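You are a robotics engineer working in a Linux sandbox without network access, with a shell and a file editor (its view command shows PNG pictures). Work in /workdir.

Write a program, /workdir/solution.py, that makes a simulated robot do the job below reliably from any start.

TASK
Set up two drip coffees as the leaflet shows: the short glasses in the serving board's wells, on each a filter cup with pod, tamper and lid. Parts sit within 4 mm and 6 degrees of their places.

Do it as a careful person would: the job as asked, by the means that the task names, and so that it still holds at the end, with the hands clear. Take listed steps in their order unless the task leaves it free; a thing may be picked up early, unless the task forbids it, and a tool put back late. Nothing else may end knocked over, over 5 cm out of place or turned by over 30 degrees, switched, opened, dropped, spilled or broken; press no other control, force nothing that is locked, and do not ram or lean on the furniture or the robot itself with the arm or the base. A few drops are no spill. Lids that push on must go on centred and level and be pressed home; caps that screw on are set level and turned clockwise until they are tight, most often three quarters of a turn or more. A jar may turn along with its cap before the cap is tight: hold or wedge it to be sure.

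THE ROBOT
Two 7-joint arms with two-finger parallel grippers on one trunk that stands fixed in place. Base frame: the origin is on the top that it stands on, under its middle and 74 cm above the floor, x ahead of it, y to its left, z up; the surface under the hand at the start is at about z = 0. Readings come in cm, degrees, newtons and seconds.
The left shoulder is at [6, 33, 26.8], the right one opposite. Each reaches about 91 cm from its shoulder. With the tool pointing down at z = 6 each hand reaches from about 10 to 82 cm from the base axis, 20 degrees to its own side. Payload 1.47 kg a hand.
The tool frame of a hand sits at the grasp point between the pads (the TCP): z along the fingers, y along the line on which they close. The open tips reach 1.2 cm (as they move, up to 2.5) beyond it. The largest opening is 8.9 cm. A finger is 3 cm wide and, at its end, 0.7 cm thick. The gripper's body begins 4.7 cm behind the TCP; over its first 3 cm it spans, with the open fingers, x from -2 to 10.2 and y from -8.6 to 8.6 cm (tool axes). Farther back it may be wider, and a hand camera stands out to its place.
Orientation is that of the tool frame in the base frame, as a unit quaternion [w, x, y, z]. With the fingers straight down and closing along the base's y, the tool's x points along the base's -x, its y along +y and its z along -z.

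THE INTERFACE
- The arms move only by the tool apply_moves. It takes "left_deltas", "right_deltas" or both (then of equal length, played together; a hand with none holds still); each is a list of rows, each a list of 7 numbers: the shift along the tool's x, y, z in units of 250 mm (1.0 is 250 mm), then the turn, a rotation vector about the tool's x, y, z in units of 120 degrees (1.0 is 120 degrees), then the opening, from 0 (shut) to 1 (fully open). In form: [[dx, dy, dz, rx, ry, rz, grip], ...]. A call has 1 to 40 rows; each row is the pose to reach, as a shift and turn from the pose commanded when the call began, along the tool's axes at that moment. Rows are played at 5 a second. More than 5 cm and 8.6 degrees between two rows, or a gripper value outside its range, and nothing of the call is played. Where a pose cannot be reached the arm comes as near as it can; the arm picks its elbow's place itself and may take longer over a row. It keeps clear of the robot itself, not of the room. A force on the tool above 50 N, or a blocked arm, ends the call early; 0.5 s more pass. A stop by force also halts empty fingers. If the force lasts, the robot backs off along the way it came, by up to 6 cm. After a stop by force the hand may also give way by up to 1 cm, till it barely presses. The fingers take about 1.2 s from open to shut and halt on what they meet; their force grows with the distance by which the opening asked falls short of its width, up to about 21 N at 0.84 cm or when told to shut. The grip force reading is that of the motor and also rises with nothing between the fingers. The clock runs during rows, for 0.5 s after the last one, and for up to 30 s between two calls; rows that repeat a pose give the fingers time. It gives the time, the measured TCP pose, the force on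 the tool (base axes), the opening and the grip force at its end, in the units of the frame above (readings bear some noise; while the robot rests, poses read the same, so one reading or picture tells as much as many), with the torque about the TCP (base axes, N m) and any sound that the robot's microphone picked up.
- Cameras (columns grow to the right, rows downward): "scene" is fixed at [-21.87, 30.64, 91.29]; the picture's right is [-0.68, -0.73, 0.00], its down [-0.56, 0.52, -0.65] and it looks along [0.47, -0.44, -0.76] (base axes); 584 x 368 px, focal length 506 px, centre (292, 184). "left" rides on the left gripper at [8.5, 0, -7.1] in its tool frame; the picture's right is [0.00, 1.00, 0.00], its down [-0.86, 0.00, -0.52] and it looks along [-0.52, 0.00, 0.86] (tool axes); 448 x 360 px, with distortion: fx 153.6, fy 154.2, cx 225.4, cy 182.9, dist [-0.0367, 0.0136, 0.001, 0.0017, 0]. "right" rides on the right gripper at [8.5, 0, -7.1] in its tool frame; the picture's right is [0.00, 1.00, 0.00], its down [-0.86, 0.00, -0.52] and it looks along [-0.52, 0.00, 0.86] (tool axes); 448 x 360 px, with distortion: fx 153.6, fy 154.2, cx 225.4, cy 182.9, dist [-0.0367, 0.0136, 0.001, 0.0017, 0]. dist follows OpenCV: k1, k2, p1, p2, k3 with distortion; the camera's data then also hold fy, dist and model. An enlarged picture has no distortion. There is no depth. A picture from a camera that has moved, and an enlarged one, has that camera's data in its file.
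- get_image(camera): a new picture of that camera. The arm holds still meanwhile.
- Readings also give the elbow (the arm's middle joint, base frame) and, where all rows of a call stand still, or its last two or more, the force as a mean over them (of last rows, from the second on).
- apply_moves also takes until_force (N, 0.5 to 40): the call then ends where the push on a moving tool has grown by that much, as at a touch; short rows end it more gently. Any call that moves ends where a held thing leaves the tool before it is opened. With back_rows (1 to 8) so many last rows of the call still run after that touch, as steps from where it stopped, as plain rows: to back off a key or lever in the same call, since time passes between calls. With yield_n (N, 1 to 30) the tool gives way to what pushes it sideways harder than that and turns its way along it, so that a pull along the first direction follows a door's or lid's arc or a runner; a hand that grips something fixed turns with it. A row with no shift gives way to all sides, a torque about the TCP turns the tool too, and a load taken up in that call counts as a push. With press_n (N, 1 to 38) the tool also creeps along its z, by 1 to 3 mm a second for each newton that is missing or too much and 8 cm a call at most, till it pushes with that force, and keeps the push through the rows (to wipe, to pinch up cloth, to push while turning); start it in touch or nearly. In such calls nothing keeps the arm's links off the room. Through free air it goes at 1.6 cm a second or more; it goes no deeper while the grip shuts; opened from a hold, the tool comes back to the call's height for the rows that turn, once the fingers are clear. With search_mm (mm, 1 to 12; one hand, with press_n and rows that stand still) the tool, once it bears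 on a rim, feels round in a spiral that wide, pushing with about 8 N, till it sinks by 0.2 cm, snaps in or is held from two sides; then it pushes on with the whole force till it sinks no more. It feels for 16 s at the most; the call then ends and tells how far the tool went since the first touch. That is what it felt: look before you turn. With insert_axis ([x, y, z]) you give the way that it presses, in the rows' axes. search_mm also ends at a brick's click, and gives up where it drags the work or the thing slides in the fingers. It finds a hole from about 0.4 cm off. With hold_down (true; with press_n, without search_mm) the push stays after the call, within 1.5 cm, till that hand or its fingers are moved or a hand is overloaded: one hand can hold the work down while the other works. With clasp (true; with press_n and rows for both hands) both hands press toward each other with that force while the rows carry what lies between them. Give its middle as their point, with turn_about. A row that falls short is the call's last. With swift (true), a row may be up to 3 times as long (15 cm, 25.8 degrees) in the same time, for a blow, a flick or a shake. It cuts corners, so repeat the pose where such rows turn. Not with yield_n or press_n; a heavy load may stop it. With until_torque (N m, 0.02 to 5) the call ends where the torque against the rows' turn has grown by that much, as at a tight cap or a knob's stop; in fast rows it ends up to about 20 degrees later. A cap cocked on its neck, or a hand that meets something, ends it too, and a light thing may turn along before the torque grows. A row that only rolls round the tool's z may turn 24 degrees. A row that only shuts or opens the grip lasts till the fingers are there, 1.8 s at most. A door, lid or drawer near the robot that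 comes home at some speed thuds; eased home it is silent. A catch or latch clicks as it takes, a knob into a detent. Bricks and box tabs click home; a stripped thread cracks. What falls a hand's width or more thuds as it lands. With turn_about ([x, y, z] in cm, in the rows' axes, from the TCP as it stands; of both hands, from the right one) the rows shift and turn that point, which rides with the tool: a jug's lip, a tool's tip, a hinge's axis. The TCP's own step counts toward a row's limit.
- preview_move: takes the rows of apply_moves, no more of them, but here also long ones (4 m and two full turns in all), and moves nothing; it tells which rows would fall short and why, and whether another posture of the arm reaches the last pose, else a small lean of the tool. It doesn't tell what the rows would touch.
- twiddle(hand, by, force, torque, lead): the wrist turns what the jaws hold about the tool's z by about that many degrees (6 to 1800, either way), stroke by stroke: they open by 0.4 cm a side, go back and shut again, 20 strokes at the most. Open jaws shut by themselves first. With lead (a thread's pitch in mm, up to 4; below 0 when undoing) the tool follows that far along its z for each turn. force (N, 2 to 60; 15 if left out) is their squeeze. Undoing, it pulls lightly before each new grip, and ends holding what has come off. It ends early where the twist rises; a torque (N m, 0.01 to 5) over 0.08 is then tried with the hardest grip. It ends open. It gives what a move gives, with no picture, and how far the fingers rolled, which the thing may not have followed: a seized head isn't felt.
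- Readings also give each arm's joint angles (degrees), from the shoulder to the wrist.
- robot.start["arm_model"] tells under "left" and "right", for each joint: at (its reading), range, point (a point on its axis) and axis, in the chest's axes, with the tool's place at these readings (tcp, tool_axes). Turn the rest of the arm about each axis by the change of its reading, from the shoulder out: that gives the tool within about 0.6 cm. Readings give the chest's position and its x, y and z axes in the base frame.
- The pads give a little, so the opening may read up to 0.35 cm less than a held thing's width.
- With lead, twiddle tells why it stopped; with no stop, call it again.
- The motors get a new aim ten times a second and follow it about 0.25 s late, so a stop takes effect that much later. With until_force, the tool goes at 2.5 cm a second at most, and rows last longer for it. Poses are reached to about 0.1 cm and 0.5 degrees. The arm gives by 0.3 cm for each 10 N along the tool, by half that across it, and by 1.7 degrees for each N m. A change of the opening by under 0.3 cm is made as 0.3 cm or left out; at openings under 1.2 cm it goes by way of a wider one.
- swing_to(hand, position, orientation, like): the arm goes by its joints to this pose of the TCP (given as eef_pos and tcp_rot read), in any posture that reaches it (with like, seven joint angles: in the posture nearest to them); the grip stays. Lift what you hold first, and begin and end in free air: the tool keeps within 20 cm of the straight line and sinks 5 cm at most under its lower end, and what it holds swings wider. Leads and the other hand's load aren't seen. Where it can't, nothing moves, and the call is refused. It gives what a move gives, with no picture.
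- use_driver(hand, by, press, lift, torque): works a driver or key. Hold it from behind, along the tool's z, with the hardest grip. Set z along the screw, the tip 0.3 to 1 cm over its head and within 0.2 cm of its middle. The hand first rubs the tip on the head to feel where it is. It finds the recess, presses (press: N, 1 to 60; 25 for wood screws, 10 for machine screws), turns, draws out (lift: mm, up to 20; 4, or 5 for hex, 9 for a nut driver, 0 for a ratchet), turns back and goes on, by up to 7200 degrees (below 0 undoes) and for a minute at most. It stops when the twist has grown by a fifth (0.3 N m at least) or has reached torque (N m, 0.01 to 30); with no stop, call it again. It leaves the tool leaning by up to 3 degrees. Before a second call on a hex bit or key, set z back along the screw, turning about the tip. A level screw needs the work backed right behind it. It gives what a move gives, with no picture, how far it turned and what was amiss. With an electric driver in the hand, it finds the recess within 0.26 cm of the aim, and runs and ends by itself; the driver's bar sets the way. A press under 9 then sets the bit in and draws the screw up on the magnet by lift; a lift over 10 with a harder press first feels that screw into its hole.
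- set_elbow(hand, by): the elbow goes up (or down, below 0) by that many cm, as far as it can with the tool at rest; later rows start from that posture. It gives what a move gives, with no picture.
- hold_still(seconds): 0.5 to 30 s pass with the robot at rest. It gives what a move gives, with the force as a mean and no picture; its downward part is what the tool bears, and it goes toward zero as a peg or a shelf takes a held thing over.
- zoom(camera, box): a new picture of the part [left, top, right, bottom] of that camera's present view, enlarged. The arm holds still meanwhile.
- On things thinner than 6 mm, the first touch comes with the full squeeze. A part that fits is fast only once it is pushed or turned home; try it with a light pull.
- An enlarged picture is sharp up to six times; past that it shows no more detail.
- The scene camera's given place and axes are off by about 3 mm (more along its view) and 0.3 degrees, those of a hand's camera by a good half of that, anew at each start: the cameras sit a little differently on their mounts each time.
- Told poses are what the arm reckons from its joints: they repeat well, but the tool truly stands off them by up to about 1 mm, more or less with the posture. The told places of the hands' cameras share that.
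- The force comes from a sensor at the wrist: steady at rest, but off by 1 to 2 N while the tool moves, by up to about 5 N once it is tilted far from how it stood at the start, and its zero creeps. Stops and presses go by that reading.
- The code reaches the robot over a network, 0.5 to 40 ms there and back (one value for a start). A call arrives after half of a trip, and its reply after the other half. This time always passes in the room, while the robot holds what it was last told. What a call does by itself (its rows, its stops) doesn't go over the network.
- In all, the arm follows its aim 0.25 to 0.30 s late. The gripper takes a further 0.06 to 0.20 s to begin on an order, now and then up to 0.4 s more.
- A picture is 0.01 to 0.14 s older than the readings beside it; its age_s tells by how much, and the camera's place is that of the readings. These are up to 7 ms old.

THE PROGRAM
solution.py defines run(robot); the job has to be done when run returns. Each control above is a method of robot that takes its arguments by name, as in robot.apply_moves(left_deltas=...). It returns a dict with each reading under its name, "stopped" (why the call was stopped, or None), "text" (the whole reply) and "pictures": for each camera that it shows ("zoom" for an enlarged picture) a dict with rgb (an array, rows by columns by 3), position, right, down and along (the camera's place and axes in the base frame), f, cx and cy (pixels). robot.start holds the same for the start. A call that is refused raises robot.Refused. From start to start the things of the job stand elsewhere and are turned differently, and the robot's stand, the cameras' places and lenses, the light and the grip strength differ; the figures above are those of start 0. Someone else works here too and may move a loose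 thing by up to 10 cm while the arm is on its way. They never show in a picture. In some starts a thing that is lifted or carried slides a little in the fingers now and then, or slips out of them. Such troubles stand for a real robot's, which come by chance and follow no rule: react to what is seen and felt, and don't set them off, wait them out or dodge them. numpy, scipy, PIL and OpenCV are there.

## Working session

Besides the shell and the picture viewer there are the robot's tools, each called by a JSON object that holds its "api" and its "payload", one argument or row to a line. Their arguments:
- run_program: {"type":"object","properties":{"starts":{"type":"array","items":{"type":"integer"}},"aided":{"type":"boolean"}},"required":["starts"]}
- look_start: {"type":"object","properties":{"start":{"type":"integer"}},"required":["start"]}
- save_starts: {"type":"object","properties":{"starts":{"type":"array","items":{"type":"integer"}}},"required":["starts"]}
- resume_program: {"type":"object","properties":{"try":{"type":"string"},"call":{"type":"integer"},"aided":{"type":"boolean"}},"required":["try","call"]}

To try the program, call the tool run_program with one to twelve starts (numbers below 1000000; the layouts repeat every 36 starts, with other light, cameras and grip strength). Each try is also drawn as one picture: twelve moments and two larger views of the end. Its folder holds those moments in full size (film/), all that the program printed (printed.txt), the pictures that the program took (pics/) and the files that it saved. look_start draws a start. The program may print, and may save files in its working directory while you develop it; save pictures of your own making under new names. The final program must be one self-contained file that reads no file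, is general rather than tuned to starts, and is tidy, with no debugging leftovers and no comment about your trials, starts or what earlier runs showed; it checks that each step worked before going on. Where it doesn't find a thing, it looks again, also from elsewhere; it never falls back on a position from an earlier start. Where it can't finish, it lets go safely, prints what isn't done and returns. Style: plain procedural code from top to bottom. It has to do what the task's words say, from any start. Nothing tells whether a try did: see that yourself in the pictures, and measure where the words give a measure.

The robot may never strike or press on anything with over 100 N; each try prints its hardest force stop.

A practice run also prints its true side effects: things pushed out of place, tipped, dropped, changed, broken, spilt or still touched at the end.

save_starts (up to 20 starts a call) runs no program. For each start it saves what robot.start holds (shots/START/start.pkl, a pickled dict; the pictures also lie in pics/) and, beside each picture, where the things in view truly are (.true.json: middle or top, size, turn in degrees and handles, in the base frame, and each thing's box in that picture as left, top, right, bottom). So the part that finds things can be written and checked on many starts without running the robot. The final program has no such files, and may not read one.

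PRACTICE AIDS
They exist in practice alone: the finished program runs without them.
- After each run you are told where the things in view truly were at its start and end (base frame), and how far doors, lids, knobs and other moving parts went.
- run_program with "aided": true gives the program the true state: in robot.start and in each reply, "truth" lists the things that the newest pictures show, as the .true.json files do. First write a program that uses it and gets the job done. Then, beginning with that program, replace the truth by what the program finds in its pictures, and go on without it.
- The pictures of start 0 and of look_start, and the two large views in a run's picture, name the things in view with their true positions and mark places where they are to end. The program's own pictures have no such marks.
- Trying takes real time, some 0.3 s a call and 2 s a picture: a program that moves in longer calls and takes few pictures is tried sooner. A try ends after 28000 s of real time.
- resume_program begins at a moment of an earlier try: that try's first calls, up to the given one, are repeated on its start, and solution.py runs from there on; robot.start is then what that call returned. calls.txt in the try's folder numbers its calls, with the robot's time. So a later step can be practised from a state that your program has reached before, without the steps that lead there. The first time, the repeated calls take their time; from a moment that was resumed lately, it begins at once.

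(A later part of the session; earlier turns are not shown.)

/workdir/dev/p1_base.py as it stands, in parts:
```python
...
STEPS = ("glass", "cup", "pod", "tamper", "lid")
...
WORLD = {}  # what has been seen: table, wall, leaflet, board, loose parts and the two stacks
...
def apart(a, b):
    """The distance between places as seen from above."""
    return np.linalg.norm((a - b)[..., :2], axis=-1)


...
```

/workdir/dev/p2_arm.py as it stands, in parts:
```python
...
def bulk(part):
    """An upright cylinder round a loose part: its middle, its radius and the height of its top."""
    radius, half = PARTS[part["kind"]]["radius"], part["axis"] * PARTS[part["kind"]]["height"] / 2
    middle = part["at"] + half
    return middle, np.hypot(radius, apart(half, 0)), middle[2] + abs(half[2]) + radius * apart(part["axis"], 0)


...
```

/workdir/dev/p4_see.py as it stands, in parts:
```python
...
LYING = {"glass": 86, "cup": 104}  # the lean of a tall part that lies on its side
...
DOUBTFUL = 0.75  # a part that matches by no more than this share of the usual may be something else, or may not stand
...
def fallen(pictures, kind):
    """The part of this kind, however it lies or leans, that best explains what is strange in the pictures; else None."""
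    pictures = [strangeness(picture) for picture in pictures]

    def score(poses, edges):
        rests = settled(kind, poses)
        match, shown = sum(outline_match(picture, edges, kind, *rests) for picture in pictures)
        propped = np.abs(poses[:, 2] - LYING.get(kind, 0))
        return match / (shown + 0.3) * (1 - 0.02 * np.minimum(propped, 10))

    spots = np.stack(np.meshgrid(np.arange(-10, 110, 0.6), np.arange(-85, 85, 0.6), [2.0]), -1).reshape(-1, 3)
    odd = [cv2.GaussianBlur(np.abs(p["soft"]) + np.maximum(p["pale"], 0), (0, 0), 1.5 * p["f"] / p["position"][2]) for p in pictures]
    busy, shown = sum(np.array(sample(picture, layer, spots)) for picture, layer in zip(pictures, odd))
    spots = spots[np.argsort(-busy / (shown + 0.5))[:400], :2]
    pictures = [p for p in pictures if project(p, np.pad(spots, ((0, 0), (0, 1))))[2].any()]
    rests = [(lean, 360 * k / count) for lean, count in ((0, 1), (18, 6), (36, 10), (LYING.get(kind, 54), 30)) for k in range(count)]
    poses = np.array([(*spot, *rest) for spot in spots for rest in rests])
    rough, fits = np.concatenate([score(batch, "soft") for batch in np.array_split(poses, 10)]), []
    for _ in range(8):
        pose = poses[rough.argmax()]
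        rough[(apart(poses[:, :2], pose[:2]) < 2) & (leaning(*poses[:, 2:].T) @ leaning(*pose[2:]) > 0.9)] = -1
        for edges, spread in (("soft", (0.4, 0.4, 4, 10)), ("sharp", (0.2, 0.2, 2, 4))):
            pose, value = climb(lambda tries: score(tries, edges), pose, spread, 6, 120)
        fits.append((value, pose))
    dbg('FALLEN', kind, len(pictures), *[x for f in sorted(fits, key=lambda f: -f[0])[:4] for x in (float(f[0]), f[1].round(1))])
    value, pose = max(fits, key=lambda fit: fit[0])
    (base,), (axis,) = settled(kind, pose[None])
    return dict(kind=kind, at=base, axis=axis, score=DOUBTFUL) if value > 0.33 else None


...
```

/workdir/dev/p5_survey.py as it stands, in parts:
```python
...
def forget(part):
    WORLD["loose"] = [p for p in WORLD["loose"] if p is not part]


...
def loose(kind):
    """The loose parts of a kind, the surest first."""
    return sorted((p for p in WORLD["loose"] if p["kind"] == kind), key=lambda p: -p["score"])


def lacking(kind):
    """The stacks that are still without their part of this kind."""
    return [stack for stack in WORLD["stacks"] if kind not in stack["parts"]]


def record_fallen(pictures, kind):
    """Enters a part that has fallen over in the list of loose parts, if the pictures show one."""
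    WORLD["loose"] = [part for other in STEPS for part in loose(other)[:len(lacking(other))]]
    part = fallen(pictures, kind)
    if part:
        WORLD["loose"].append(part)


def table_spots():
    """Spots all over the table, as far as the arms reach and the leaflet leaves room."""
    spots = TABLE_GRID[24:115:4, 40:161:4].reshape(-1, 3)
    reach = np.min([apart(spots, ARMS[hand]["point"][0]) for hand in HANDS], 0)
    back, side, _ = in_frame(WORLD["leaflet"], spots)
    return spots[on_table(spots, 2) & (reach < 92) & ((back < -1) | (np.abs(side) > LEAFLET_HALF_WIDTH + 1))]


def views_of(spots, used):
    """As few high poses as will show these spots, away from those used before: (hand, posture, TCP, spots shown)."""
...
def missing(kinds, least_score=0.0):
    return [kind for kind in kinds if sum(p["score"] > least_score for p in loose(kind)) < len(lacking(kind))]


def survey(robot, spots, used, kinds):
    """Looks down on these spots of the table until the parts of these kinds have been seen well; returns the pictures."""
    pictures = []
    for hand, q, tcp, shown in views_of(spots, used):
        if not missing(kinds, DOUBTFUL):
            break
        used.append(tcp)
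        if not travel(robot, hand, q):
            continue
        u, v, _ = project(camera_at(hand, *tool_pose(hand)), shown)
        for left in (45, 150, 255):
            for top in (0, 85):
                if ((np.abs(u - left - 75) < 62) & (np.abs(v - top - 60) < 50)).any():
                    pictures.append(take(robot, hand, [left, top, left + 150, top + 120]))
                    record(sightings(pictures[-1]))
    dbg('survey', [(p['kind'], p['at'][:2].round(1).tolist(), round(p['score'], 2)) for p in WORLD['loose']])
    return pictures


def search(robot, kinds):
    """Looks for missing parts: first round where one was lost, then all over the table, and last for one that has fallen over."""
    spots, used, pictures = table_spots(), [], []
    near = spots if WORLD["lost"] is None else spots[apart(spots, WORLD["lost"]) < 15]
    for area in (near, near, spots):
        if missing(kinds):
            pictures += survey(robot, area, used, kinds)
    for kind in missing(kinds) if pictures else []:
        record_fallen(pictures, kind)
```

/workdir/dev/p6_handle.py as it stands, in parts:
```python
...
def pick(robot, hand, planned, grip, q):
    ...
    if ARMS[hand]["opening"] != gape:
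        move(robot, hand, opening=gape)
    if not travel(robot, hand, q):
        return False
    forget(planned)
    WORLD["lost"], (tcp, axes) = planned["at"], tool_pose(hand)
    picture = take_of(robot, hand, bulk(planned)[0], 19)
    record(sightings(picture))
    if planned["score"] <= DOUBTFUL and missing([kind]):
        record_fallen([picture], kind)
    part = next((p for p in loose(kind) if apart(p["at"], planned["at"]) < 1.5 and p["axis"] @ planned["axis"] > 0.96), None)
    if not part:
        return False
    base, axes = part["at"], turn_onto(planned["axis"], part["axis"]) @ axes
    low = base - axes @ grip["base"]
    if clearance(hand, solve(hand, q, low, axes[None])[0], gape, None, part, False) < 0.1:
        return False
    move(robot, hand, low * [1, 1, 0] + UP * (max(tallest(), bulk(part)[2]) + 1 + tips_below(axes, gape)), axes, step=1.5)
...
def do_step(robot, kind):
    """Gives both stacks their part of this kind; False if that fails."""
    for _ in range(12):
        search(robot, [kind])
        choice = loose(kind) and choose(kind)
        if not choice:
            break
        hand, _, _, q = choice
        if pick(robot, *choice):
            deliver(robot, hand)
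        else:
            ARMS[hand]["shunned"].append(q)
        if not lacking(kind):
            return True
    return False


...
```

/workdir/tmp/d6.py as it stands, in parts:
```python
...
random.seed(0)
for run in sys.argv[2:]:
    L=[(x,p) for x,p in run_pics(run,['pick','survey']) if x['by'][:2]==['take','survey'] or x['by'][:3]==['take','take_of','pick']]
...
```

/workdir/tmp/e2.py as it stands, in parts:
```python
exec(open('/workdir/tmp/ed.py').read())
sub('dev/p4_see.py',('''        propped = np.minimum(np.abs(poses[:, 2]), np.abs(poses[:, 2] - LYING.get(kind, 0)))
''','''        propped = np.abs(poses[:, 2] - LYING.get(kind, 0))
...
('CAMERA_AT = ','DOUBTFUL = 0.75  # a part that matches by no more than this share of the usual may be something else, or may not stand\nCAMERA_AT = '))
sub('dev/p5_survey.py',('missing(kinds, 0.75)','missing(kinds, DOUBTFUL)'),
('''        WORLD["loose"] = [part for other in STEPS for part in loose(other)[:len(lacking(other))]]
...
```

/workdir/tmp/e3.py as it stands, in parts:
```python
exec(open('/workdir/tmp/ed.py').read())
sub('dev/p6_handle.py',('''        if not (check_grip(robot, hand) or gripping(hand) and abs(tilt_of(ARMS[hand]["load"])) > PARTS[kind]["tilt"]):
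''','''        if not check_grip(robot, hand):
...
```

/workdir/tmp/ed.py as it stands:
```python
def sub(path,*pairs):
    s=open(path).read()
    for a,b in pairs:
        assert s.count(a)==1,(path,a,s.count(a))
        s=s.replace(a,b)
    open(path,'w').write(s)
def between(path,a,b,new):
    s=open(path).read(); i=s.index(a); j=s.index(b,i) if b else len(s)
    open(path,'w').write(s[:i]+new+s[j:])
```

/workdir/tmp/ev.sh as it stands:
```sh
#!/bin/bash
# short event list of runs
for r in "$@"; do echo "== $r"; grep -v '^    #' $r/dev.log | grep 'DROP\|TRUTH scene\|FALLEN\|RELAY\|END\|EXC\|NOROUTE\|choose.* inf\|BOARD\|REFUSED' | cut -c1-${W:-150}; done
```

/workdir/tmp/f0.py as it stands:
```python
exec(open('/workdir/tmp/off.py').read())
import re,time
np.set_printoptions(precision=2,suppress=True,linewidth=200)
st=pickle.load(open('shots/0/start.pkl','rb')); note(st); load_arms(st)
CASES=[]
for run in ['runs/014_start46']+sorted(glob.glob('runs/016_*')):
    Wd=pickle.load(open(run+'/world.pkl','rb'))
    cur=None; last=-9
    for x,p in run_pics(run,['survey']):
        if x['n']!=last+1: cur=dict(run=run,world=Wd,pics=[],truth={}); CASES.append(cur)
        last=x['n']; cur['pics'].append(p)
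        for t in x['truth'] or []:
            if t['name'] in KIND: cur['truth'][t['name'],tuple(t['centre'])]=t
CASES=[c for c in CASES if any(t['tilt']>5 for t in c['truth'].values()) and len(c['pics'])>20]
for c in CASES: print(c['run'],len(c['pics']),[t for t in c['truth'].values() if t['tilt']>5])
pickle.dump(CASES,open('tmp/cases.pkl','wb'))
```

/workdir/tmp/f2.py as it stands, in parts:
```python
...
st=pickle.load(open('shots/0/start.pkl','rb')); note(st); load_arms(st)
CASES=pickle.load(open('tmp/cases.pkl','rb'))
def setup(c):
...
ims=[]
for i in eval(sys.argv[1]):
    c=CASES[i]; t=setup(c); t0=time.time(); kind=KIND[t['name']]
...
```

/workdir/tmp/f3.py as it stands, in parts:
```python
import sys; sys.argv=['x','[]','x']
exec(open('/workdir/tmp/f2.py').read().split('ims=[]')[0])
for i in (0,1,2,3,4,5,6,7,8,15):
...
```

{"api": "run_program", "payload": {
  "starts": [36,37,40,41,43,45,47,48],
  "aided": true
}}

```text
start 36: the program ran to its end; ended at 652 s after 577 calls; force stops 0; side effects: none; picture: runs/017_start36/film.png
truly, at the start (base frame, cm): serving board middle [32.7, -3.4, 1.2], turned -79.0 degrees; short glass middle [12.6, 1.3, 3.9], turned 133.0 degrees; filter cup middle [31.4, 33.1, 2.9], turned 34.0 degrees; coffee pod middle [19.3, -9.1, 0.8], turned -12.0 degrees; coffee tamper middle [41.5, 10.0, 1.5], turned 23.0 degrees; filter lid middle [45.6, -9.4, 1.5], turned -164.0 degrees; short glass middle [16.7, -18.3, 3.9], turned -152.0 degrees; filter cup middle [36.1, -40.8, 2.9], turned -76.0 degrees; coffee pod middle [38.9, -29.5, 0.8], turned 129.0 degrees; coffee tamper middle [32.1, -21.2, 1.5], turned -157.0 degrees; filter lid middle [49.7, -28.9, 1.5], turned -73.0 degrees; coffee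 leaflet middle [66.4, -0.4, 13.3], turned -84.0 degrees
truly, at the end (base frame, cm): serving board middle [32.8, -4.2, 1.2], turned -78.0 degrees; short glass middle [31.5, 1.8, 5.1], turned 180.0 degrees; filter cup middle [31.6, 1.9, 11.3], turned -19.0 degrees; filter lid middle [34.2, -10.4, 15.1], turned -136.0 degrees; short glass middle [34.2, -10.4, 5.1], turned -167.0 degrees; filter cup middle [34.4, -10.3, 11.3], turned -12.0 degrees; filter lid middle [31.5, 1.8, 15.1], turned -28.0 degrees
All parts of both coffees are set in.

start 37: the program ran to its end; ended at 779 s after 632 calls; force stops 0; side effects: none; picture: runs/017_start37/film.png
truly, at the start (base frame, cm): serving board middle [43.4, -18.2, 1.2], turned -32.0 degrees; short glass middle [41.4, -31.1, 3.9], turned 51.0 degrees; filter cup middle [8.2, -7.7, 2.9], turned 146.0 degrees; coffee pod middle [24.1, -27.5, 0.8], turned -84.0 degrees; coffee tamper middle [26.3, -8.1, 1.5], turned -65.0 degrees; filter lid middle [35.5, 4.0, 1.5], turned 81.0 degrees; short glass middle [44.8, -45.2, 3.9], turned -28.0 degrees; filter cup middle [67.4, -38.3, 2.9], turned -126.0 degrees; coffee pod middle [59.0, -32.4, 0.8], turned -68.0 degrees; coffee tamper middle [62.6, -15.9, 1.5], turned 17.0 degrees; filter lid middle [43.2, -3.0, 1.5], turned -135.0 degrees; coffee leaflet middle [67.3, 7.4, 13.3], turned -36.0 degrees
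truly, at the end (base frame, cm): serving board middle [43.3, -18.2, 1.2], turned -33.0 degrees; short glass middle [48.5, -21.5, 5.1], turned 66.0 degrees; filter cup middle [48.6, -21.4, 11.3], turned 168.0 degrees; filter lid middle [48.5, -21.4, 15.1], turned 43.0 degrees; short glass middle [38.1, -14.9, 5.1], turned 110.0 degrees; filter cup middle [38.1, -15.0, 11.3], turned -178.0 degrees; filter lid middle [38.1, -14.9, 15.1], turned 14.0 degrees
All parts of both coffees are set in.

start 40: the program ran to its end; ended at 938 s after 792 calls; force stops 0; side effects: none; picture: runs/017_start40/film.png
truly, at the start (base frame, cm): serving board middle [42.2, 22.1, 1.2], turned -139.0 degrees; short glass middle [70.4, 40.7, 3.9], turned 12.0 degrees; filter cup middle [53.0, 52.3, 2.9], turned -168.0 degrees; coffee pod middle [61.7, 29.8, 0.8], turned -24.0 degrees; coffee tamper middle [76.5, 20.4, 1.5], turned 88.0 degrees; filter lid middle [26.5, 10.8, 1.5], turned 12.0 degrees; short glass middle [10.1, 21.0, 3.9], turned 146.0 degrees; filter cup middle [32.5, 32.2, 2.9], turned -97.0 degrees; coffee pod middle [28.8, -8.2, 0.8], turned 6.0 degrees; coffee tamper middle [49.2, 5.5, 1.5], turned -24.0 degrees; filter lid middle [16.7, 2.2, 1.5], turned -132.0 degrees; coffee leaflet middle [57.4, -9.9, 13.3], turned -135.0 degrees
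truly, at the end (base frame, cm): serving board middle [42.2, 22.1, 1.2], turned -139.0 degrees; short glass middle [37.4, 18.1, 5.1], turned -157.0 degrees; filter cup middle [46.9, 26.3, 11.3], turned 165.0 degrees; filter lid middle [46.9, 26.3, 15.1], turned 42.0 degrees; short glass middle [46.8, 26.2, 5.1], turned -155.0 degrees; filter cup middle [37.6, 18.1, 11.3], turned -126.0 degrees; coffee tamper middle [37.7, 18.2, 12.3], turned 5.0 degrees; filter lid middle [16.8, -0.6, 1.6], turned 47.0 degrees
Not set in: 1 x lid

start 41: the program ran to its end; ended at 332 s after 308 calls; force stops 0; side effects: none; picture: runs/017_start41/film.png
truly, at the start (base frame, cm): serving board middle [33.0, -0.6, 1.2], turned 83.0 degrees; short glass middle [47.0, 16.1, 3.9], turned 72.0 degrees; filter cup middle [35.6, 39.7, 2.9], turned 5.0 degrees; coffee pod middle [47.9, 7.1, 0.8], turned -54.0 degrees; coffee tamper middle [16.1, 14.2, 1.5], turned -26.0 degrees; filter lid middle [37.9, 24.7, 1.5], turned -44.0 degrees; short glass middle [37.2, -20.6, 3.9], turned 132.0 degrees; filter cup middle [11.4, -21.4, 2.9], turned 157.0 degrees; coffee pod middle [40.1, -30.8, 0.8], turned 92.0 degrees; coffee tamper middle [18.6, 6.3, 1.5], turned -101.0 degrees; filter lid middle [47.4, -8.8, 1.5], turned 15.0 degrees; coffee leaflet middle [65.4, -2.5, 13.3], turned -99.0 degrees
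truly, at the end (base frame, cm): serving board middle [33.0, -0.6, 1.2], turned 83.0 degrees; short glass middle [33.7, 5.6, 5.1], turned 10.0 degrees; filter cup middle [35.6, 39.7, 2.9], turned 5.0 degrees; coffee pod middle [47.9, 7.1, 0.8], turned -54.0 degrees; coffee tamper middle [16.1, 14.2, 1.5], turned -26.0 degrees; filter lid middle [37.9, 24.7, 1.5], turned -44.0 degrees; short glass middle [40.6, -30.8, 3.4], turned 143.0 degrees; filter cup middle [11.4, -21.4, 2.9], turned 157.0 degrees; coffee pod middle [41.9, -36.2, 0.8], turned 102.0 degrees; coffee tamper middle [18.6, 6.3, 1.5], turned -101.0 degrees; filter lid middle [47.4, -8.8, 1.5], turned 15.0 degrees
Not set in: 1 x glass, 2 x cup, 2 x pod, 2 x tamper, 2 x lid

start 43: the program ran to its end; ended at 212 s after 206 calls; force stops 0; side effects: none; picture: runs/017_start43/film.png
truly, at the start (base frame, cm): serving board middle [42.2, -19.9, 1.2], turned -31.0 degrees; short glass middle [37.2, -32.4, 3.9], turned -128.0 degrees; filter cup middle [12.9, 1.1, 2.9], turned -23.0 degrees; coffee pod middle [25.2, -32.6, 0.8], turned -33.0 degrees; coffee tamper middle [19.6, -14.3, 1.5], turned 106.0 degrees; filter lid middle [54.1, -10.2, 1.5], turned -48.0 degrees; short glass middle [33.8, -43.6, 3.9], turned 130.0 degrees; filter cup middle [54.4, -57.5, 2.9], turned -117.0 degrees; coffee pod middle [45.4, -39.6, 0.8], turned -75.0 degrees; coffee tamper middle [70.7, -30.1, 1.5], turned 68.0 degrees; filter lid middle [62.1, -24.6, 1.5], turned -66.0 degrees; coffee leaflet middle [49.6, 11.1, 13.3], turned -34.0 degrees
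truly, at the end (base frame, cm): serving board middle [42.2, -19.9, 1.2], turned -31.0 degrees; short glass middle [27.4, -34.1, 3.4], turned -105.0 degrees; filter cup middle [12.9, 1.1, 2.9], turned -23.0 degrees; coffee pod middle [22.3, -32.4, 0.8], turned -35.0 degrees; coffee tamper middle [19.6, -14.3, 1.5], turned 106.0 degrees; filter lid middle [54.1, -10.2, 1.5], turned -48.0 degrees; short glass middle [36.8, -16.7, 5.1], turned -176.0 degrees; filter cup middle [54.4, -57.5, 2.9], turned -117.0 degrees; coffee pod middle [45.4, -39.6, 0.8], turned -75.0 degrees; coffee tamper middle [70.7, -30.1, 1.5], turned 68.0 degrees; filter lid middle [62.1, -24.6, 1.5], turned -66.0 degrees; coffee leaflet middle [49.6, 11.1, 13.3], turned -34.0 degrees
Not set in: 1 x glass, 2 x cup, 2 x pod, 2 x tamper, 2 x lid

start 45: the program ran to its end; ended at 661 s after 540 calls; force stops 0; side effects: none; picture: runs/017_start45/film.png
truly, at the start (base frame, cm): serving board middle [33.6, -9.4, 1.2], turned -88.0 degrees; short glass middle [13.4, -0.3, 3.9], turned -131.0 degrees; filter cup middle [13.1, 18.3, 2.9], turned -59.0 degrees; coffee pod middle [41.7, 11.1, 0.8], turned 29.0 degrees; coffee tamper middle [48.0, -17.0, 1.5], turned -21.0 degrees; filter lid middle [46.8, -2.2, 1.5], turned -41.0 degrees; short glass middle [13.8, -9.6, 3.9], turned -4.0 degrees; filter cup middle [55.8, -31.8, 2.9], turned -44.0 degrees; coffee pod middle [27.1, -38.2, 0.8], turned 93.0 degrees; coffee tamper middle [35.9, -40.3, 1.5], turned -106.0 degrees; filter lid middle [20.7, -19.2, 1.5], turned -154.0 degrees; coffee leaflet middle [64.8, 3.9, 13.3], turned -87.0 degrees
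truly, at the end (base frame, cm): serving board middle [33.8, -9.5, 1.2], turned -88.0 degrees; short glass middle [33.9, -15.7, 5.1], turned -161.0 degrees; filter cup middle [33.9, -15.7, 11.3], turned 173.0 degrees; filter lid middle [33.7, -3.4, 15.1], turned -6.0 degrees; short glass middle [33.6, -3.4, 5.1], turned -103.0 degrees; filter cup middle [33.7, -3.4, 11.3], turned -81.0 degrees; filter lid middle [33.9, -15.6, 15.1], turned -139.0 degrees
All parts of both coffees are set in.

start 47: the program ran to its end; ended at 648 s after 681 calls; force stops 0; side effects: none; picture: runs/017_start47/film.png
truly, at the start (base frame, cm): serving board middle [29.8, -23.0, 1.2], turned -48.0 degrees; short glass middle [11.8, -11.8, 3.9], turned -58.0 degrees; filter cup middle [22.7, -0.7, 2.9], turned -67.0 degrees; coffee pod middle [16.4, 10.2, 0.8], turned 4.0 degrees; coffee tamper middle [36.3, 6.1, 1.5], turned 155.0 degrees; filter lid middle [40.4, -2.9, 1.5], turned -103.0 degrees; short glass middle [63.3, -46.1, 3.9], turned 17.0 degrees; filter cup middle [46.8, -51.5, 2.9], turned -116.0 degrees; coffee pod middle [54.8, -40.5, 0.8], turned 93.0 degrees; coffee tamper middle [23.9, -44.4, 1.5], turned 25.0 degrees; filter lid middle [50.8, -31.8, 1.5], turned -19.0 degrees; coffee leaflet middle [55.1, 5.8, 13.3], turned -56.0 degrees
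truly, at the end (base frame, cm): serving board middle [29.8, -23.0, 1.2], turned -48.0 degrees; short glass middle [33.8, -27.7, 5.1], turned -80.0 degrees; filter cup middle [22.7, -0.7, 2.9], turned -67.0 degrees; coffee pod middle [16.4, 10.2, 0.8], turned 4.0 degrees; coffee tamper middle [36.3, 6.1, 1.5], turned 155.0 degrees; filter lid middle [40.4, -2.9, 1.5], turned -103.0 degrees; short glass middle [72.1, -48.1, 2.8], turned 72.0 degrees; filter cup middle [46.8, -51.5, 2.9], turned -116.0 degrees; coffee pod middle [54.8, -40.5, 0.8], turned 93.0 degrees; coffee tamper middle [23.9, -44.4, 1.5], turned 25.0 degrees; filter lid middle [50.8, -31.8, 1.5], turned -19.0 degrees
Not set in: 1 x glass, 2 x cup, 2 x pod, 2 x tamper, 2 x lid

start 48: the program ran to its end; ended at 291 s after 294 calls; force stops 0; side effects: cf glass broken; picture: runs/017_start48/film.png
truly, at the start (base frame, cm): serving board middle [24.5, -28.1, 1.2], turned 63.0 degrees; short glass middle [16.9, -5.9, 3.9], turned -98.0 degrees; filter cup middle [19.0, 10.4, 2.9], turned -74.0 degrees; coffee pod middle [29.5, 5.7, 0.8], turned -137.0 degrees; coffee tamper middle [47.6, 13.3, 1.5], turned -85.0 degrees; filter lid middle [47.3, -14.7, 1.5], turned 154.0 degrees; short glass middle [46.0, -57.7, 3.9], turned 63.0 degrees; filter cup middle [15.8, -57.5, 2.9], turned 30.0 degrees; coffee pod middle [37.3, -50.3, 0.8], turned 19.0 degrees; coffee tamper middle [45.1, -45.1, 1.5], turned 161.0 degrees; filter lid middle [43.3, -27.3, 1.5], turned 163.0 degrees; coffee leaflet middle [65.6, -33.3, 13.3], turned -88.0 degrees
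truly, at the end (base frame, cm): serving board middle [24.5, -28.1, 1.2], turned 63.0 degrees; short glass middle [-435.0, -1075.1, -6072.4], turned 120.0 degrees; filter cup middle [19.0, 10.4, 2.9], turned -74.0 degrees; coffee pod middle [29.5, 5.7, 0.8], turned -137.0 degrees; coffee tamper middle [47.6, 13.3, 1.5], turned -85.0 degrees; filter lid middle [47.3, -14.7, 1.5], turned 154.0 degrees; short glass middle [27.4, -22.6, 5.1], turned 161.0 degrees; filter cup middle [15.8, -57.5, 2.9], turned 30.0 degrees; coffee pod middle [37.3, -50.3, 0.8], turned 19.0 degrees; coffee tamper middle [45.1, -45.1, 1.5], turned 161.0 degrees; filter lid middle [43.3, -27.3, 1.5], turned 163.0 degrees
Not set in: 1 x glass, 2 x cup, 2 x pod, 2 x tamper, 2 x lid
```

```bash
cd /workdir && W=135 tmp/ev.sh runs/017_start{36,37,40,41,43,45} | cut -c1-135; W=135 tmp/ev.sh runs/017_start47 | head -14
```

```text
== runs/017_start36
[  63.7] DROP glass 24.38 [ 9.75  2.17 18.37]
[  65.2]    TRUTH scene [('glass', [20.9, 0.3, 2.8], 86), ('pod', [19.3, -9.1, 0.8], 0)]
[ 130.4] FALLEN glass 31 0.52 [20.8  0.4 85.8 -2.3] 0.38 [ 20.8   0.5  86.5 170.5] 0.37 [ 20.8   0.5  86.2 170. ] 0.33 [ 20.7  -0.2  48
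[ 176.6] FALLEN glass 1 0.49 [ 20.7   0.2  86.1 354.9] 0.48 [ 20.7   0.2  86.2 354.7] 0.38 [ 20.8   0.1  86.3 185.7] 0.37 [ 20.5   0.1 
[ 192.6] RELAY [ 56. -40.   0.] [0. 0. 1.] 9.24
[ 254.4] DROP cup -38.10 [ 35.62 -40.86  13.98]
[ 256.4]    TRUTH scene [('cup', [27.7, -34.7, 2.9], 0), ('pod', [38.9, -29.5, 0.8], 0)]
[ 329.7] DROP pod -31.42 [ 38.53 -25.66  16.9 ]
[ 331.4]    TRUTH scene [('pod', [35.3, -27.2, 0.8], 0), ('tamper', [32.1, -21.2, 1.5], 0), ('lid', [49.7, -28.9, 1.5], 0)]
[ 412.4] DROP tamper -0.05 [37.11  5.88 19.07]
[ 414.1]    TRUTH scene [('glass', [31.5, 1.8, 5.1], 0), ('cup', [31.6, 1.9, 11.3], 0), ('pod', [31.5, 2.1, 10.0], 0), ('tamper', [46.4
[ 505.5] DROP lid 22.35 [40.38  0.14 17.61]
[ 507.2]    TRUTH scene [('lid', [41.7, -0.8, 1.5], 0), ('glass', [34.2, -10.4, 5.1], 0), ('cup', [34.2, -10.4, 11.3], 0), ('pod', [34.
[ 652.0] END []
== runs/017_start37
[  63.2] DROP glass -19.67 [ 46.7  -49.15  18.61]
[  64.6]    TRUTH scene [('glass', [34.5, -43.5, 2.8], 86)]
[ 108.7] NOROUTE left [  0. -45.   0. 128.   0.  96.   0.] [-100.  -72.    0.  150.    0.   90.    0.] [2.77 0.88]
[ 114.3] FALLEN glass 25 0.55 [ 34.5 -43.9  86.  149.6] 0.43 [ 33.3 -43.3  86.  148.7] 0.38 [ 34.4 -44.1  86.2 323.2] 0.35 [ 34.3 -43.2
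[ 163.1] FALLEN glass 1 0.46 [ 34.4 -43.6  86.1 148.7] 0.46 [ 34.4 -43.7  85.9 147.4] 0.37 [ 36.4 -45.3  86.2 144.9] 0.35 [ 34.  -43.5 
[ 177.8] RELAY [ 44. -40.   0.] [0. 0. 1.] 6.00
[ 235.6] DROP cup 22.38 [ 68.59 -41.07  13.56]
[ 236.9]    TRUTH scene [('cup', [80.7, -36.5, 3.6], 104), ('pod', [59.0, -32.4, 0.8], 0)]
[ 295.4] NOROUTE left [  0. -44.  -0. 128.   0.  96.   0.] [-100.  -72.    0.  150.    0.   90.    0.] [2.93 0.88]
[ 299.9] FALLEN cup 29 0.53 [ 80.7 -36.8 105.8  17.5] 0.51 [ 80.6 -36.8 105.3 376.8] 0.47 [ 82.4 -36.6 103.7 185.4] 0.44 [ 81.6 -35.8  
[ 345.6] FALLEN cup 1 0.60 [ 80.8 -36.6 104.2  16.8] 0.47 [ 81.8 -36.9  17.1  52.2] 0.46 [ 81.2 -36.2 104.8 204. ] 0.40 [ 81.3 -37.5 10
[ 357.9] RELAY [ 53.31 -48.81   4.3 ] [ 0.93  0.28 -0.24] 12.85
[ 369.6] FALLEN cup 1 0.66 [ 56.2 -48.4 104.2  18.5] 0.55 [ 54.5 -49.  104.1  19.3] 0.51 [ 54.6 -49.  101.4 195. ] 0.50 [ 52.2 -49.6 10
[ 387.1] RELAY [ 72. -56.   0.] [0. 0. 1.] 9.08
[ 409.4]    TRUTH scene [('cup', [69.5, -48.1, 3.6], 104), ('pod', [59.0, -32.4, 0.8], 0)]
[ 458.3] NOROUTE left [  0. -44.  -0. 128.   0.  96.   0.] [-100.  -72.    0.  150.    0.   90.    0.] [2.93 0.88]
[ 462.9] FALLEN cup 17 0.44 [ 69.6 -48.3 104.9 288.1] 0.37 [ 70.4 -49.1  89.5 198. ] 0.35 [ 69.6 -48.2  29.8 269.2] 0.35 [ 69.4 -48.6  
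[ 476.4] FALLEN cup 1 0.71 [ 69.4 -48.4 104.1 288.1] 0.57 [ 68.4 -45.1 103.7 105.9] 0.56 [ 68.2 -44.4 100.  288.2] 0.54 [ 69.5 -48.3 10
[ 489.6] RELAY [ 55.13 -49.32   4.29] [ 0.3  -0.92 -0.24] 8.97
[ 503.8] FALLEN cup 1 0.46 [ 55.7 -51.7 105.3 292. ] 0.44 [ 55.5 -50.7  29.4 268.5] 0.44 [ 55.7 -52.6   4.5   7. ] 0.42 [ 56.2 -52.7 10
[ 544.9] DROP pod -26.10 [ 56.52 -29.16  17.34]
[ 546.4]    TRUTH scene [('pod', [54.4, -28.6, 0.8], 0)]
[ 625.0] DROP tamper 44.96 [ 58.79 -15.57  17.05]
[ 627.1]    TRUTH scene [('tamper', [56.7, -16.9, 1.5], 0)]
[ 715.1] DROP lid 0.15 [ 45.24 -11.68  13.49]
[ 716.6]    TRUTH scene [('pod', [38.1, -14.8, 10.0], 0), ('lid', [35.5, 4.0, 1.5], 0), ('glass', [38.1, -14.9, 5.1], 0), ('cup', [38.1
[ 778.5] END []
== runs/017_start40
[  53.6] NOROUTE right [-97. -72.  -1. 150.  -2.  90.   2.] [30. 24. -0. 73.  0. 72. -0.] [2.02 4.25]
[ 130.9] DROP glass 18.43 [66.19 36.7  18.43]
[ 132.4]    TRUTH scene [('glass', [79.5, 39.3, 2.8], 86), ('pod', [61.7, 29.8, 0.8], 0)]
[ 191.3] NOROUTE right [-97. -73.  -1. 150.  -2.  90.   3.] [40. 24. -0. 73.  0. 72. -0.] [ 1.87 12.36]
[ 204.7] FALLEN glass 21 0.66 [79.3 39.4 86.2  9.6] 0.49 [ 79.2  39.4  96.8 189.1] 0.49 [ 79.7  39.8  86.  185.7] 0.47 [80.9 39.8 86.4 
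[ 249.1] FALLEN glass 1 0.42 [79.5 39.3 86.   8.5] 0.41 [ 80.   39.7  85.9 176.9] 0.37 [81.2 39.5 86.1  4.1] 0.35 [ 82.6  40.   13.1 31
[ 262.0] RELAY [36.15 -0.56  2.44] [0.99 0.14 0.07] 10.84
[ 277.2] FALLEN glass 1 0.50 [39.9  0.3 82.5  8.8] 0.39 [ 40.1   0.4  86.1 178.4] 0.37 [ 41.8   0.9  18.3 236.4] 0.32 [39.9  0.3 28.3 2
[ 292.3] RELAY [ 20. -28.   0.] [0. 0. 1.] 6.16
[ 351.6] DROP cup 36.06 [35.25 31.44 14.53]
[ 353.6]    TRUTH scene [('cup', [38.7, 37.8, 2.9], 0)]
[ 445.2] DROP pod 40.88 [31.36  1.32 13.12]
[ 446.5]    TRUTH scene [('pod', [29.5, -6.4, 0.8], 0)]
[ 518.3] DROP tamper 1.90 [44.03 12.54 13.87]
[ 519.6]    TRUTH scene [('tamper', [41.4, 10.4, 1.5], 0)]
[ 609.7] DROP lid -16.47 [19.63  3.63 12.43]
[ 610.8]    TRUTH scene [('lid', [26.5, 10.8, 1.5], 0), ('lid', [16.8, 0.7, 1.6], 138)]
[ 664.2] FALLEN lid 21 0.76 [ 18.    0.9  38.4 365. ] 0.76 [18.   0.9 40.   5.5] 0.74 [18.1  1.3 41.8 29.1] 0.74 [17.   0.8  1.3 -9.5]
[ 713.0] FALLEN lid 1 0.62 [ 17.7   0.6  32.3 334.4] 0.62 [17.8  0.8 31.7 53.5] 0.61 [17.7  0.8 31.3 52.9] 0.58 [ 17.8   0.5  34.  -23.
[ 721.5] FALLEN lid 1 0.77 [17.6  1.1 41.2 15.1] 0.73 [ 16.    1.2   0.  -17.6] 0.73 [ 16.    1.2  -0.  -19. ] 0.73 [ 17.5   1.1  39.3 
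[ 727.9] FALLEN lid 1 0.65 [17.2  0.8  2.1  6.7] 0.60 [17.6  0.7 28.9 -5.9] 0.58 [ 16.6   0.9  36.6 180.7] 0.52 [ 16.9   0.6  52.1 171.
[ 736.7] FALLEN lid 1 0.83 [18.   0.8 45.3 16.6] 0.64 [ 17.7  -0.1  40.  327.3] 0.63 [17.6  0.8 40.7 69.1] 0.63 [ 17.9  -0.   49.4 306.
[ 744.8] FALLEN lid 1 0.67 [17.7  1.1 42.2 13.6] 0.58 [ 16.9   1.   32.1 158.7] 0.57 [ 17.7   0.6  28.9 350.4] 0.56 [ 16.3   0.4  29.7 
[ 806.5] FALLEN lid 21 0.76 [18.   1.  40.3  9.1] 0.74 [17.   0.8 -0.1 -2. ] 0.73 [18.   1.2 39.7 30.9] 0.73 [ 18.1   1.   44.  362.6]
[ 824.6] FALLEN lid 1 0.83 [17.6  0.9 39.4 19.2] 0.80 [17.6  0.6 38.7 -0.9] 0.64 [17.4  0.9 33.4 69.6] 0.63 [17.2  1.2 39.7 86.6]
[ 889.8] FALLEN lid 22 0.79 [ 17.8  -1.   37.  329.7] 0.79 [ 17.8  -1.   37.8 -30.7] 0.73 [ 17.9  -0.9  40.  -20.4] 0.65 [ 17.6  -1.1  
[ 905.0] FALLEN lid 1 0.68 [ 16.4  -0.1  41.9 148.1] 0.61 [ 17.9  -0.8  36.7 -20.2] 0.60 [ 16.8  -0.3  46.7 137.1] 0.60 [17.  -0.3 -0.3
[ 915.5] FALLEN lid 1 0.74 [ 17.7  -1.1  43.7 -29.2] 0.74 [ 17.7  -1.1  42.3 331.4] 0.67 [ 17.8  -1.4  44.2 318.7] 0.67 [ 16.8  -0.7  3
[ 923.0] FALLEN lid 1 0.59 [ 16.7  -0.6  32.6 171.5] 0.59 [ 17.7  -0.8  35.2 -13.8] 0.59 [ 16.8  -0.3  31.3 139.4] 0.59 [ 16.8  -0.3  3
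[ 933.0] FALLEN lid 1 0.81 [ 17.7  -1.2  41.7 -26.1] 0.80 [ 17.7  -1.2  42.6 333.2] 0.74 [ 16.2  -1.    0.  -12.5] 0.68 [ 17.2  -1.8  3
[ 938.2] END [('lid', [16.8, -0.6, 1.6], 138)]
== runs/017_start41
[ 111.2] DROP glass 20.38 [ 36.83 -21.77  19.05]
[ 112.6]    TRUTH scene [('glass', [40.6, -30.8, 3.4], 71)]
[ 185.2] FALLEN glass 27 0.31 [ 41.2 -34.5  34.6 113.1] 0.30 [ 41.1 -36.8  14.8 193. ] 0.29 [ 41.6 -35.5  85.9  76.4] 0.28 [ 42.2 -34.7
[ 209.6]    TRUTH scene [('glass', [53.6, 20.8, 3.9], 0), ('glass', [40.6, -30.8, 3.4], 71)]
[ 278.5] FALLEN glass 23 0.34 [ 41.1 -34.5  34.7 111.3] 0.32 [ 41.6 -35.6  86.   73. ] 0.32 [ 41.8 -35.   86.3 261.1] 0.32 [ 40.5 -30.5
[ 318.8] FALLEN glass 1 0.34 [ 41.8 -35.9  13.7 114.4] 0.34 [ 41.7 -35.1  32.1 100.5] 0.33 [ 40.8 -31.3  83.3 294.4] 0.33 [ 40.3 -31.  
[ 326.9] FALLEN glass 1 0.39 [ 49.3 -20.4  85.3 301.1] 0.38 [ 41.8 -35.5  17.2  87.1] 0.36 [ 41.9 -36.1   0.1  11.2] 0.36 [ 26.2 -30.2 
[ 326.9] choose glass inf
[ 332.2] END [('glass', [40.6, -30.8, 3.4], 71)]
== runs/017_start43
[  43.9] DROP glass -19.58 [ 35.63 -34.03  18.78]
[  45.3]    TRUTH scene [('glass', [27.4, -34.1, 3.4], 71), ('glass', [33.8, -43.6, 3.9], 0), ('pod', [45.4, -39.6, 0.8], 0)]
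[ 106.9] FALLEN glass 17 0.32 [-7.1 22.9 44.   8.3] 0.30 [-8.7 23.2 85.7  4.8] 0.29 [ 28.5 -33.9  26.1 158.8] 0.27 [ 28.  -33.8  48.8 1
[ 196.4] FALLEN glass 16 0.27 [ 29.2 -34.1  17.4 122.5] 0.25 [ 27.7 -33.8  41.  162.4] 0.24 [ 27.8 -34.   85.9  11.6] 0.23 [ 23.1 -31.7
[ 212.2] END [('glass', [27.4, -34.1, 3.4], 71)]
== runs/017_start45
[  65.9] DROP glass -31.78 [20.65 -7.61 19.21]
[  67.7]    TRUTH scene [('glass', [13.6, -0.7, 3.9], 0), ('glass', [24.6, 1.3, 2.7], 86), ('lid', [20.7, -19.2, 1.5], 0)]
[ 131.8] FALLEN glass 20 0.43 [24.7  1.3 86.3 91.5] 0.37 [ 24.8   2.   85.8 277.3] 0.36 [ 24.7   3.4  86.2 277.9] 0.35 [24.6  2.8 86.2 
[ 181.5] FALLEN glass 1 0.37 [24.9  1.6 85.9 88.4] 0.33 [ 24.6   4.   13.3 327.9] 0.32 [ 24.8   1.9  86.9 269.9] 0.29 [24.7  4.9 84.3 8
[ 222.7] DROP cup 20.46 [ 54.89 -35.15  13.32]
[ 224.0]    TRUTH scene [('cup', [66.3, -33.5, 3.6], 104)]
[ 281.5] FALLEN cup 21 0.56 [ 66.3 -33.5 102.6   7. ] 0.53 [ 68.2 -32.9 102.6 195.4] 0.46 [ 67.4 -33.8 104.4  88.9] 0.46 [ 67.3 -34.   
[ 327.7] FALLEN cup 1 0.70 [ 65.8 -33.6 105.9   7. ] 0.61 [ 64.8 -33.8 103.7   7.8] 0.61 [ 65.8 -33.5 104.1 191.2] 0.59 [ 65.2 -33.8 10
[ 343.1] RELAY [21.21 15.64  4.3 ] [ 0.96  0.12 -0.24] 8.66
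[ 357.5] FALLEN cup 1 0.57 [ 24.1  15.3 103.7  10.7] 0.47 [ 24.9  15.5  16.  151.5] 0.47 [ 25.3  15.8 105.  194. ] 0.43 [ 25.1  14.3 10
[ 367.6] REFUSED 310 swing_to {'hand': 'right', 'position': [26.4150070603999, -7.4597900284853225, 17.704413406161294], 'orientation':
[ 402.5] DROP pod -5.03 [39.62  7.38 17.26]
[ 404.1]    TRUTH scene [('pod', [39.3, 7.4, 0.8], 0)]
[ 486.6] DROP tamper 40.01 [43.49 -6.56 13.87]
[ 488.7]    TRUTH scene [('tamper', [42.6, -6.8, 1.5], 0)]
[ 577.8] DROP lid 44.01 [ 46.01 -11.29  19.08]
[ 580.0]    TRUTH scene [('tamper', [33.7, -3.3, 12.3], 0), ('lid', [42.8, -7.2, 1.5], 0), ('glass', [33.6, -3.4, 5.1], 0), ('cup', [33
[ 661.4] END []
== runs/017_start47
[  43.1] DROP glass 43.87 [ 60.06 -45.8   17.17]
[  45.2]    TRUTH scene [('glass', [72.1, -48.1, 2.8], 86), ('pod', [54.8, -40.5, 0.8], 0)]
[  51.4] FALLEN glass 1 0.27 [ 35.9 -48.3  32.3  31.9] 0.27 [ 37.5 -51.9  89.  294.5] 0.27 [ 33.5 -49.1  87.  345.4] 0.27 [ 33.8 -47.1 
[ 113.4] FALLEN glass 1 0.21 [ 36.8 -29.3  88.9  83.1] 0.20 [ 40.8 -31.2  85.5  42.4] 0.20 [ 40.9 -31.   85.8 220.9] 0.19 [ 34.5 -29.3 
[ 174.7] FALLEN glass 1 0.31 [ 47.5 -21.3  39.9 289. ] 0.29 [ 47.1 -19.6  85.7 139.1] 0.28 [ 44.9 -20.4  86.2  -4. ] 0.26 [ 30.7 -43.  
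[ 238.0] FALLEN glass 1 0.28 [ 31.7 -41.   85.4 230.8] 0.26 [ 52.  -57.8  84.4  95.6] 0.26 [ 32.8 -40.4  87.9 229. ] 0.26 [ 54.8 -57.9 
[ 299.0] FALLEN glass 1 0.26 [ 56.2 -19.6  82.2 293.9] 0.23 [ 56.7 -20.5  85.7 110.7] 0.22 [ 54.6 -20.8  88.6 168.1] 0.21 [ 40.  -33.1 
[ 359.1] FALLEN glass 1 0.27 [ 35.5 -49.8  84.8 260.3] 0.27 [ 34.9 -50.9  86.4 227.4] 0.27 [ 64.  -53.2  85.8 159.3] 0.25 [ 63.3 -50.8 
[ 449.3] FALLEN glass 1 0.29 [ 66.1 -29.6  89.3 321.2] 0.29 [ 64.9 -25.1  86.3 221. ] 0.28 [ 61.7 -26.2  90.  140. ] 0.28 [ 64.5 -26.  
[ 514.3] FALLEN glass 1 0.30 [ 68.  -46.5  84.3 110.7] 0.28 [ 68.5 -41.8  89.4  54.4] 0.28 [ 65.3 -46.4  89.  235.9] 0.28 [ 66.  -44.8 
[ 576.9] FALLEN glass 1 0.27 [ 67.9 -32.9  89.7 108.1] 0.27 [ 49.8 -20.9  89.5  -3.5] 0.27 [ 67.8 -32.6  88.4 267.1] 0.26 [ 69.9 -34.1 
[ 641.4] FALLEN glass 1 0.29 [ 68.1 -37.6  88.7 266.8] 0.28 [ 67.2 -35.8  34.6 177.6] 0.27 [ 70.4 -33.4  86.1 216.3] 0.27 [ 68.7 -38.  
[ 647.9] END [('glass', [72.1, -48.1, 2.8], 86)]
```

```bash
cd /workdir && cat > tmp/e4.py <<'EOF'
exec(open('/workdir/tmp/ed.py').read())
between('dev/p5_survey.py','def record_fallen(','def table_spots','''def record_fallen(pictures, kind):
    """Enters a part that has fallen over in the list of loose parts, if the pictures show one, in place of doubtful ones there."""
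    doubtful = [part for part in WORLD["loose"] if part["score"] <= DOUBTFUL]
    WORLD["loose"] = [part for part in WORLD["loose"] if part["score"] > DOUBTFUL]
    found = fallen(pictures, kind)
    WORLD["loose"] += [found] + [part for part in doubtful if apart(part["at"], bulk(found)[0]) > 6] if found else doubtful


''')
between('dev/p5_survey.py','def search(',None,'''def search(robot, kinds):
    """Looks for missing parts: first round where one was lost, then all over the table, and last for one that has fallen over."""
    spots, used, known = table_spots(), [], list(WORLD["loose"])
    near = spots if WORLD["lost"] is None else spots[apart(spots, WORLD["lost"]) < 15]
    pictures = [picture for area in (near, near, spots) for picture in survey(robot, area, used, kinds)]
    if WORLD["lost"] is not None and pictures and missing(kinds, DOUBTFUL):
        for part in known:
            forget(part)
        record_fallen(pictures, kinds[0])
''')
sub('dev/p5_survey.py',('''    for hand, q, tcp, shown in views_of(spots, used):
''','''    for hand, q, tcp, shown in views_of(spots, used) if missing(kinds, DOUBTFUL) else []:
'''))
sub('dev/p6_handle.py',('''        search(robot, [kind])
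''','''        if missing([kind]):
            search(robot, [kind])
'''),('''    if planned["score"] <= DOUBTFUL and missing([kind]):
''','''    if planned["score"] <= DOUBTFUL and missing([kind], DOUBTFUL):
'''))
sub('dev/p4_see.py',('''((0, 1), (18, 6), (36, 10), (LYING.get(kind, 54), 30))''','''((0, 1), (18, 6), (36, 10), (68, 20), (LYING.get(kind, 52), 30))'''))
s=open('tmp/f0.py').read().replace("['runs/014_start46']+sorted(glob.glob('runs/016_*'))","sys.argv[2:]").replace("'tmp/cases.pkl'","sys.argv[1]").replace("and len(c['pics'])>20","and len(c['pics'])>20][:99]; _=[0").replace("[t for t in c['truth'].values() if t['tilt']>5])","[(t['name'],t['centre'],t['tilt']) for t in c['truth'].values() if t['tilt']>5])")
open('tmp/f0.py','w').write(s)
sub('tmp/f2.py',("[part for other in STEPS for part in loose(other)[:len(lacking(other))]]","[p for p in WORLD['loose'] if p['score']>DOUBTFUL]"),("'tmp/cases.pkl'","os.environ.get('CASES','tmp/cases.pkl')"))
EOF
python3 tmp/e4.py; python3 tmp/f0.py tmp/cases2.pkl runs/017_start{41,43,47}; CASES=tmp/cases2.pkl python3 tmp/f2.py '[0,1,2,3,4,5]' x
```

```text
runs/017_start41 51 [('short glass', [40.6, -30.8, 3.4], 71)]
runs/017_start41 50 [('short glass', [40.6, -30.8, 3.4], 71)]
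runs/017_start43 45 [('short glass', [27.4, -34.1, 3.4], 71)]
runs/017_start43 43 [('short glass', [27.4, -34.1, 3.4], 71)]
runs/017_start47 40 [('short glass', [72.1, -48.1, 2.8], 86)]
runs/017_start47 41 [('short glass', [72.1, -48.1, 2.8], 86)]
runs/017_start47 41 [('short glass', [72.1, -48.1, 2.8], 86)]
runs/017_start47 40 [('short glass', [72.1, -48.1, 2.8], 86)]
runs/017_start47 40 [('short glass', [72.1, -48.1, 2.8], 86)]
runs/017_start47 40 [('short glass', [72.1, -48.1, 2.8], 86)]
runs/017_start47 40 [('short glass', [72.1, -48.1, 2.8], 86)]
runs/017_start47 40 [('short glass', [72.1, -48.1, 2.8], 86)]
runs/017_start47 40 [('short glass', [72.1, -48.1, 2.8], 86)]
0 runs/017_start41 [40.6, -30.8, 3.4] 71 8
    FALLEN glass 23 0.42 [ 41.  -31.4  85.2 293.1] 0.36 [ 40.3 -30.7  45.8 281.5] 0.35 [ 41.4 -32.1  84.9 122.6] 0.33 [ 41.7 -34.8  86.  262. ]
    err [ 0.4 -0.6 -0.6] time 14.8
1 runs/017_start41 [40.6, -30.8, 3.4] 71 8
    FALLEN glass 23 0.44 [ 40.7 -31.1  69.7 291.9] 0.37 [ 40.2 -30.8  43.1 277.6] 0.35 [ 41.2 -34.6  33.9 111.7] 0.35 [ 41.7 -34.9  85.2 258.6]
    err [ 0.1 -0.3  0.2] time 13.7
2 runs/017_start43 [27.4, -34.1, 3.4] 71 7
    FALLEN glass 17 0.41 [ 70.9 -30.4   6.7 -11.3] 0.35 [ 27.6 -34.   58.  173.3] 0.35 [ 28.5 -34.2  21.5 157.2] 0.35 [ 27.9 -34.3  33.7 175.6]
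    err [43.5  3.7  0.8] time 11.5
3 runs/017_start43 [27.4, -34.1, 3.4] 71 4
    FALLEN glass 22 0.42 [ 71.  -30.4   7.1  -4.8] 0.37 [ 12.4   1.4  34.4 288.7] 0.36 [ 13.9  -1.   86.  209.8] 0.36 [12.2  0.2 18.5 -4.7]
    err [43.6  3.7  0.8] time 10.5
4 runs/017_start47 [72.1, -48.1, 2.8] 86 9
    FALLEN glass 26 0.58 [ 71.9 -48.6  86.6 349.8] 0.47 [ 72.1 -48.3  86.4 158.6] 0.46 [ 71.9 -48.   23.9  19.4] 0.46 [ 73.6 -48.4  18.3  76.5]
    err [-0.2 -0.5 -0.1] time 10.7
5 runs/017_start47 [72.1, -48.1, 2.8] 86 9
    FALLEN glass 27 0.58 [ 71.9 -48.6  86.3 349.1] 0.47 [ 71.8 -48.1  27.8  21.4] 0.47 [ 72.1 -48.3  86.2 158.7] 0.47 [ 73.1 -48.3  18.6  53.1]
    err [-0.2 -0.5 -0.1] time 13.3
```

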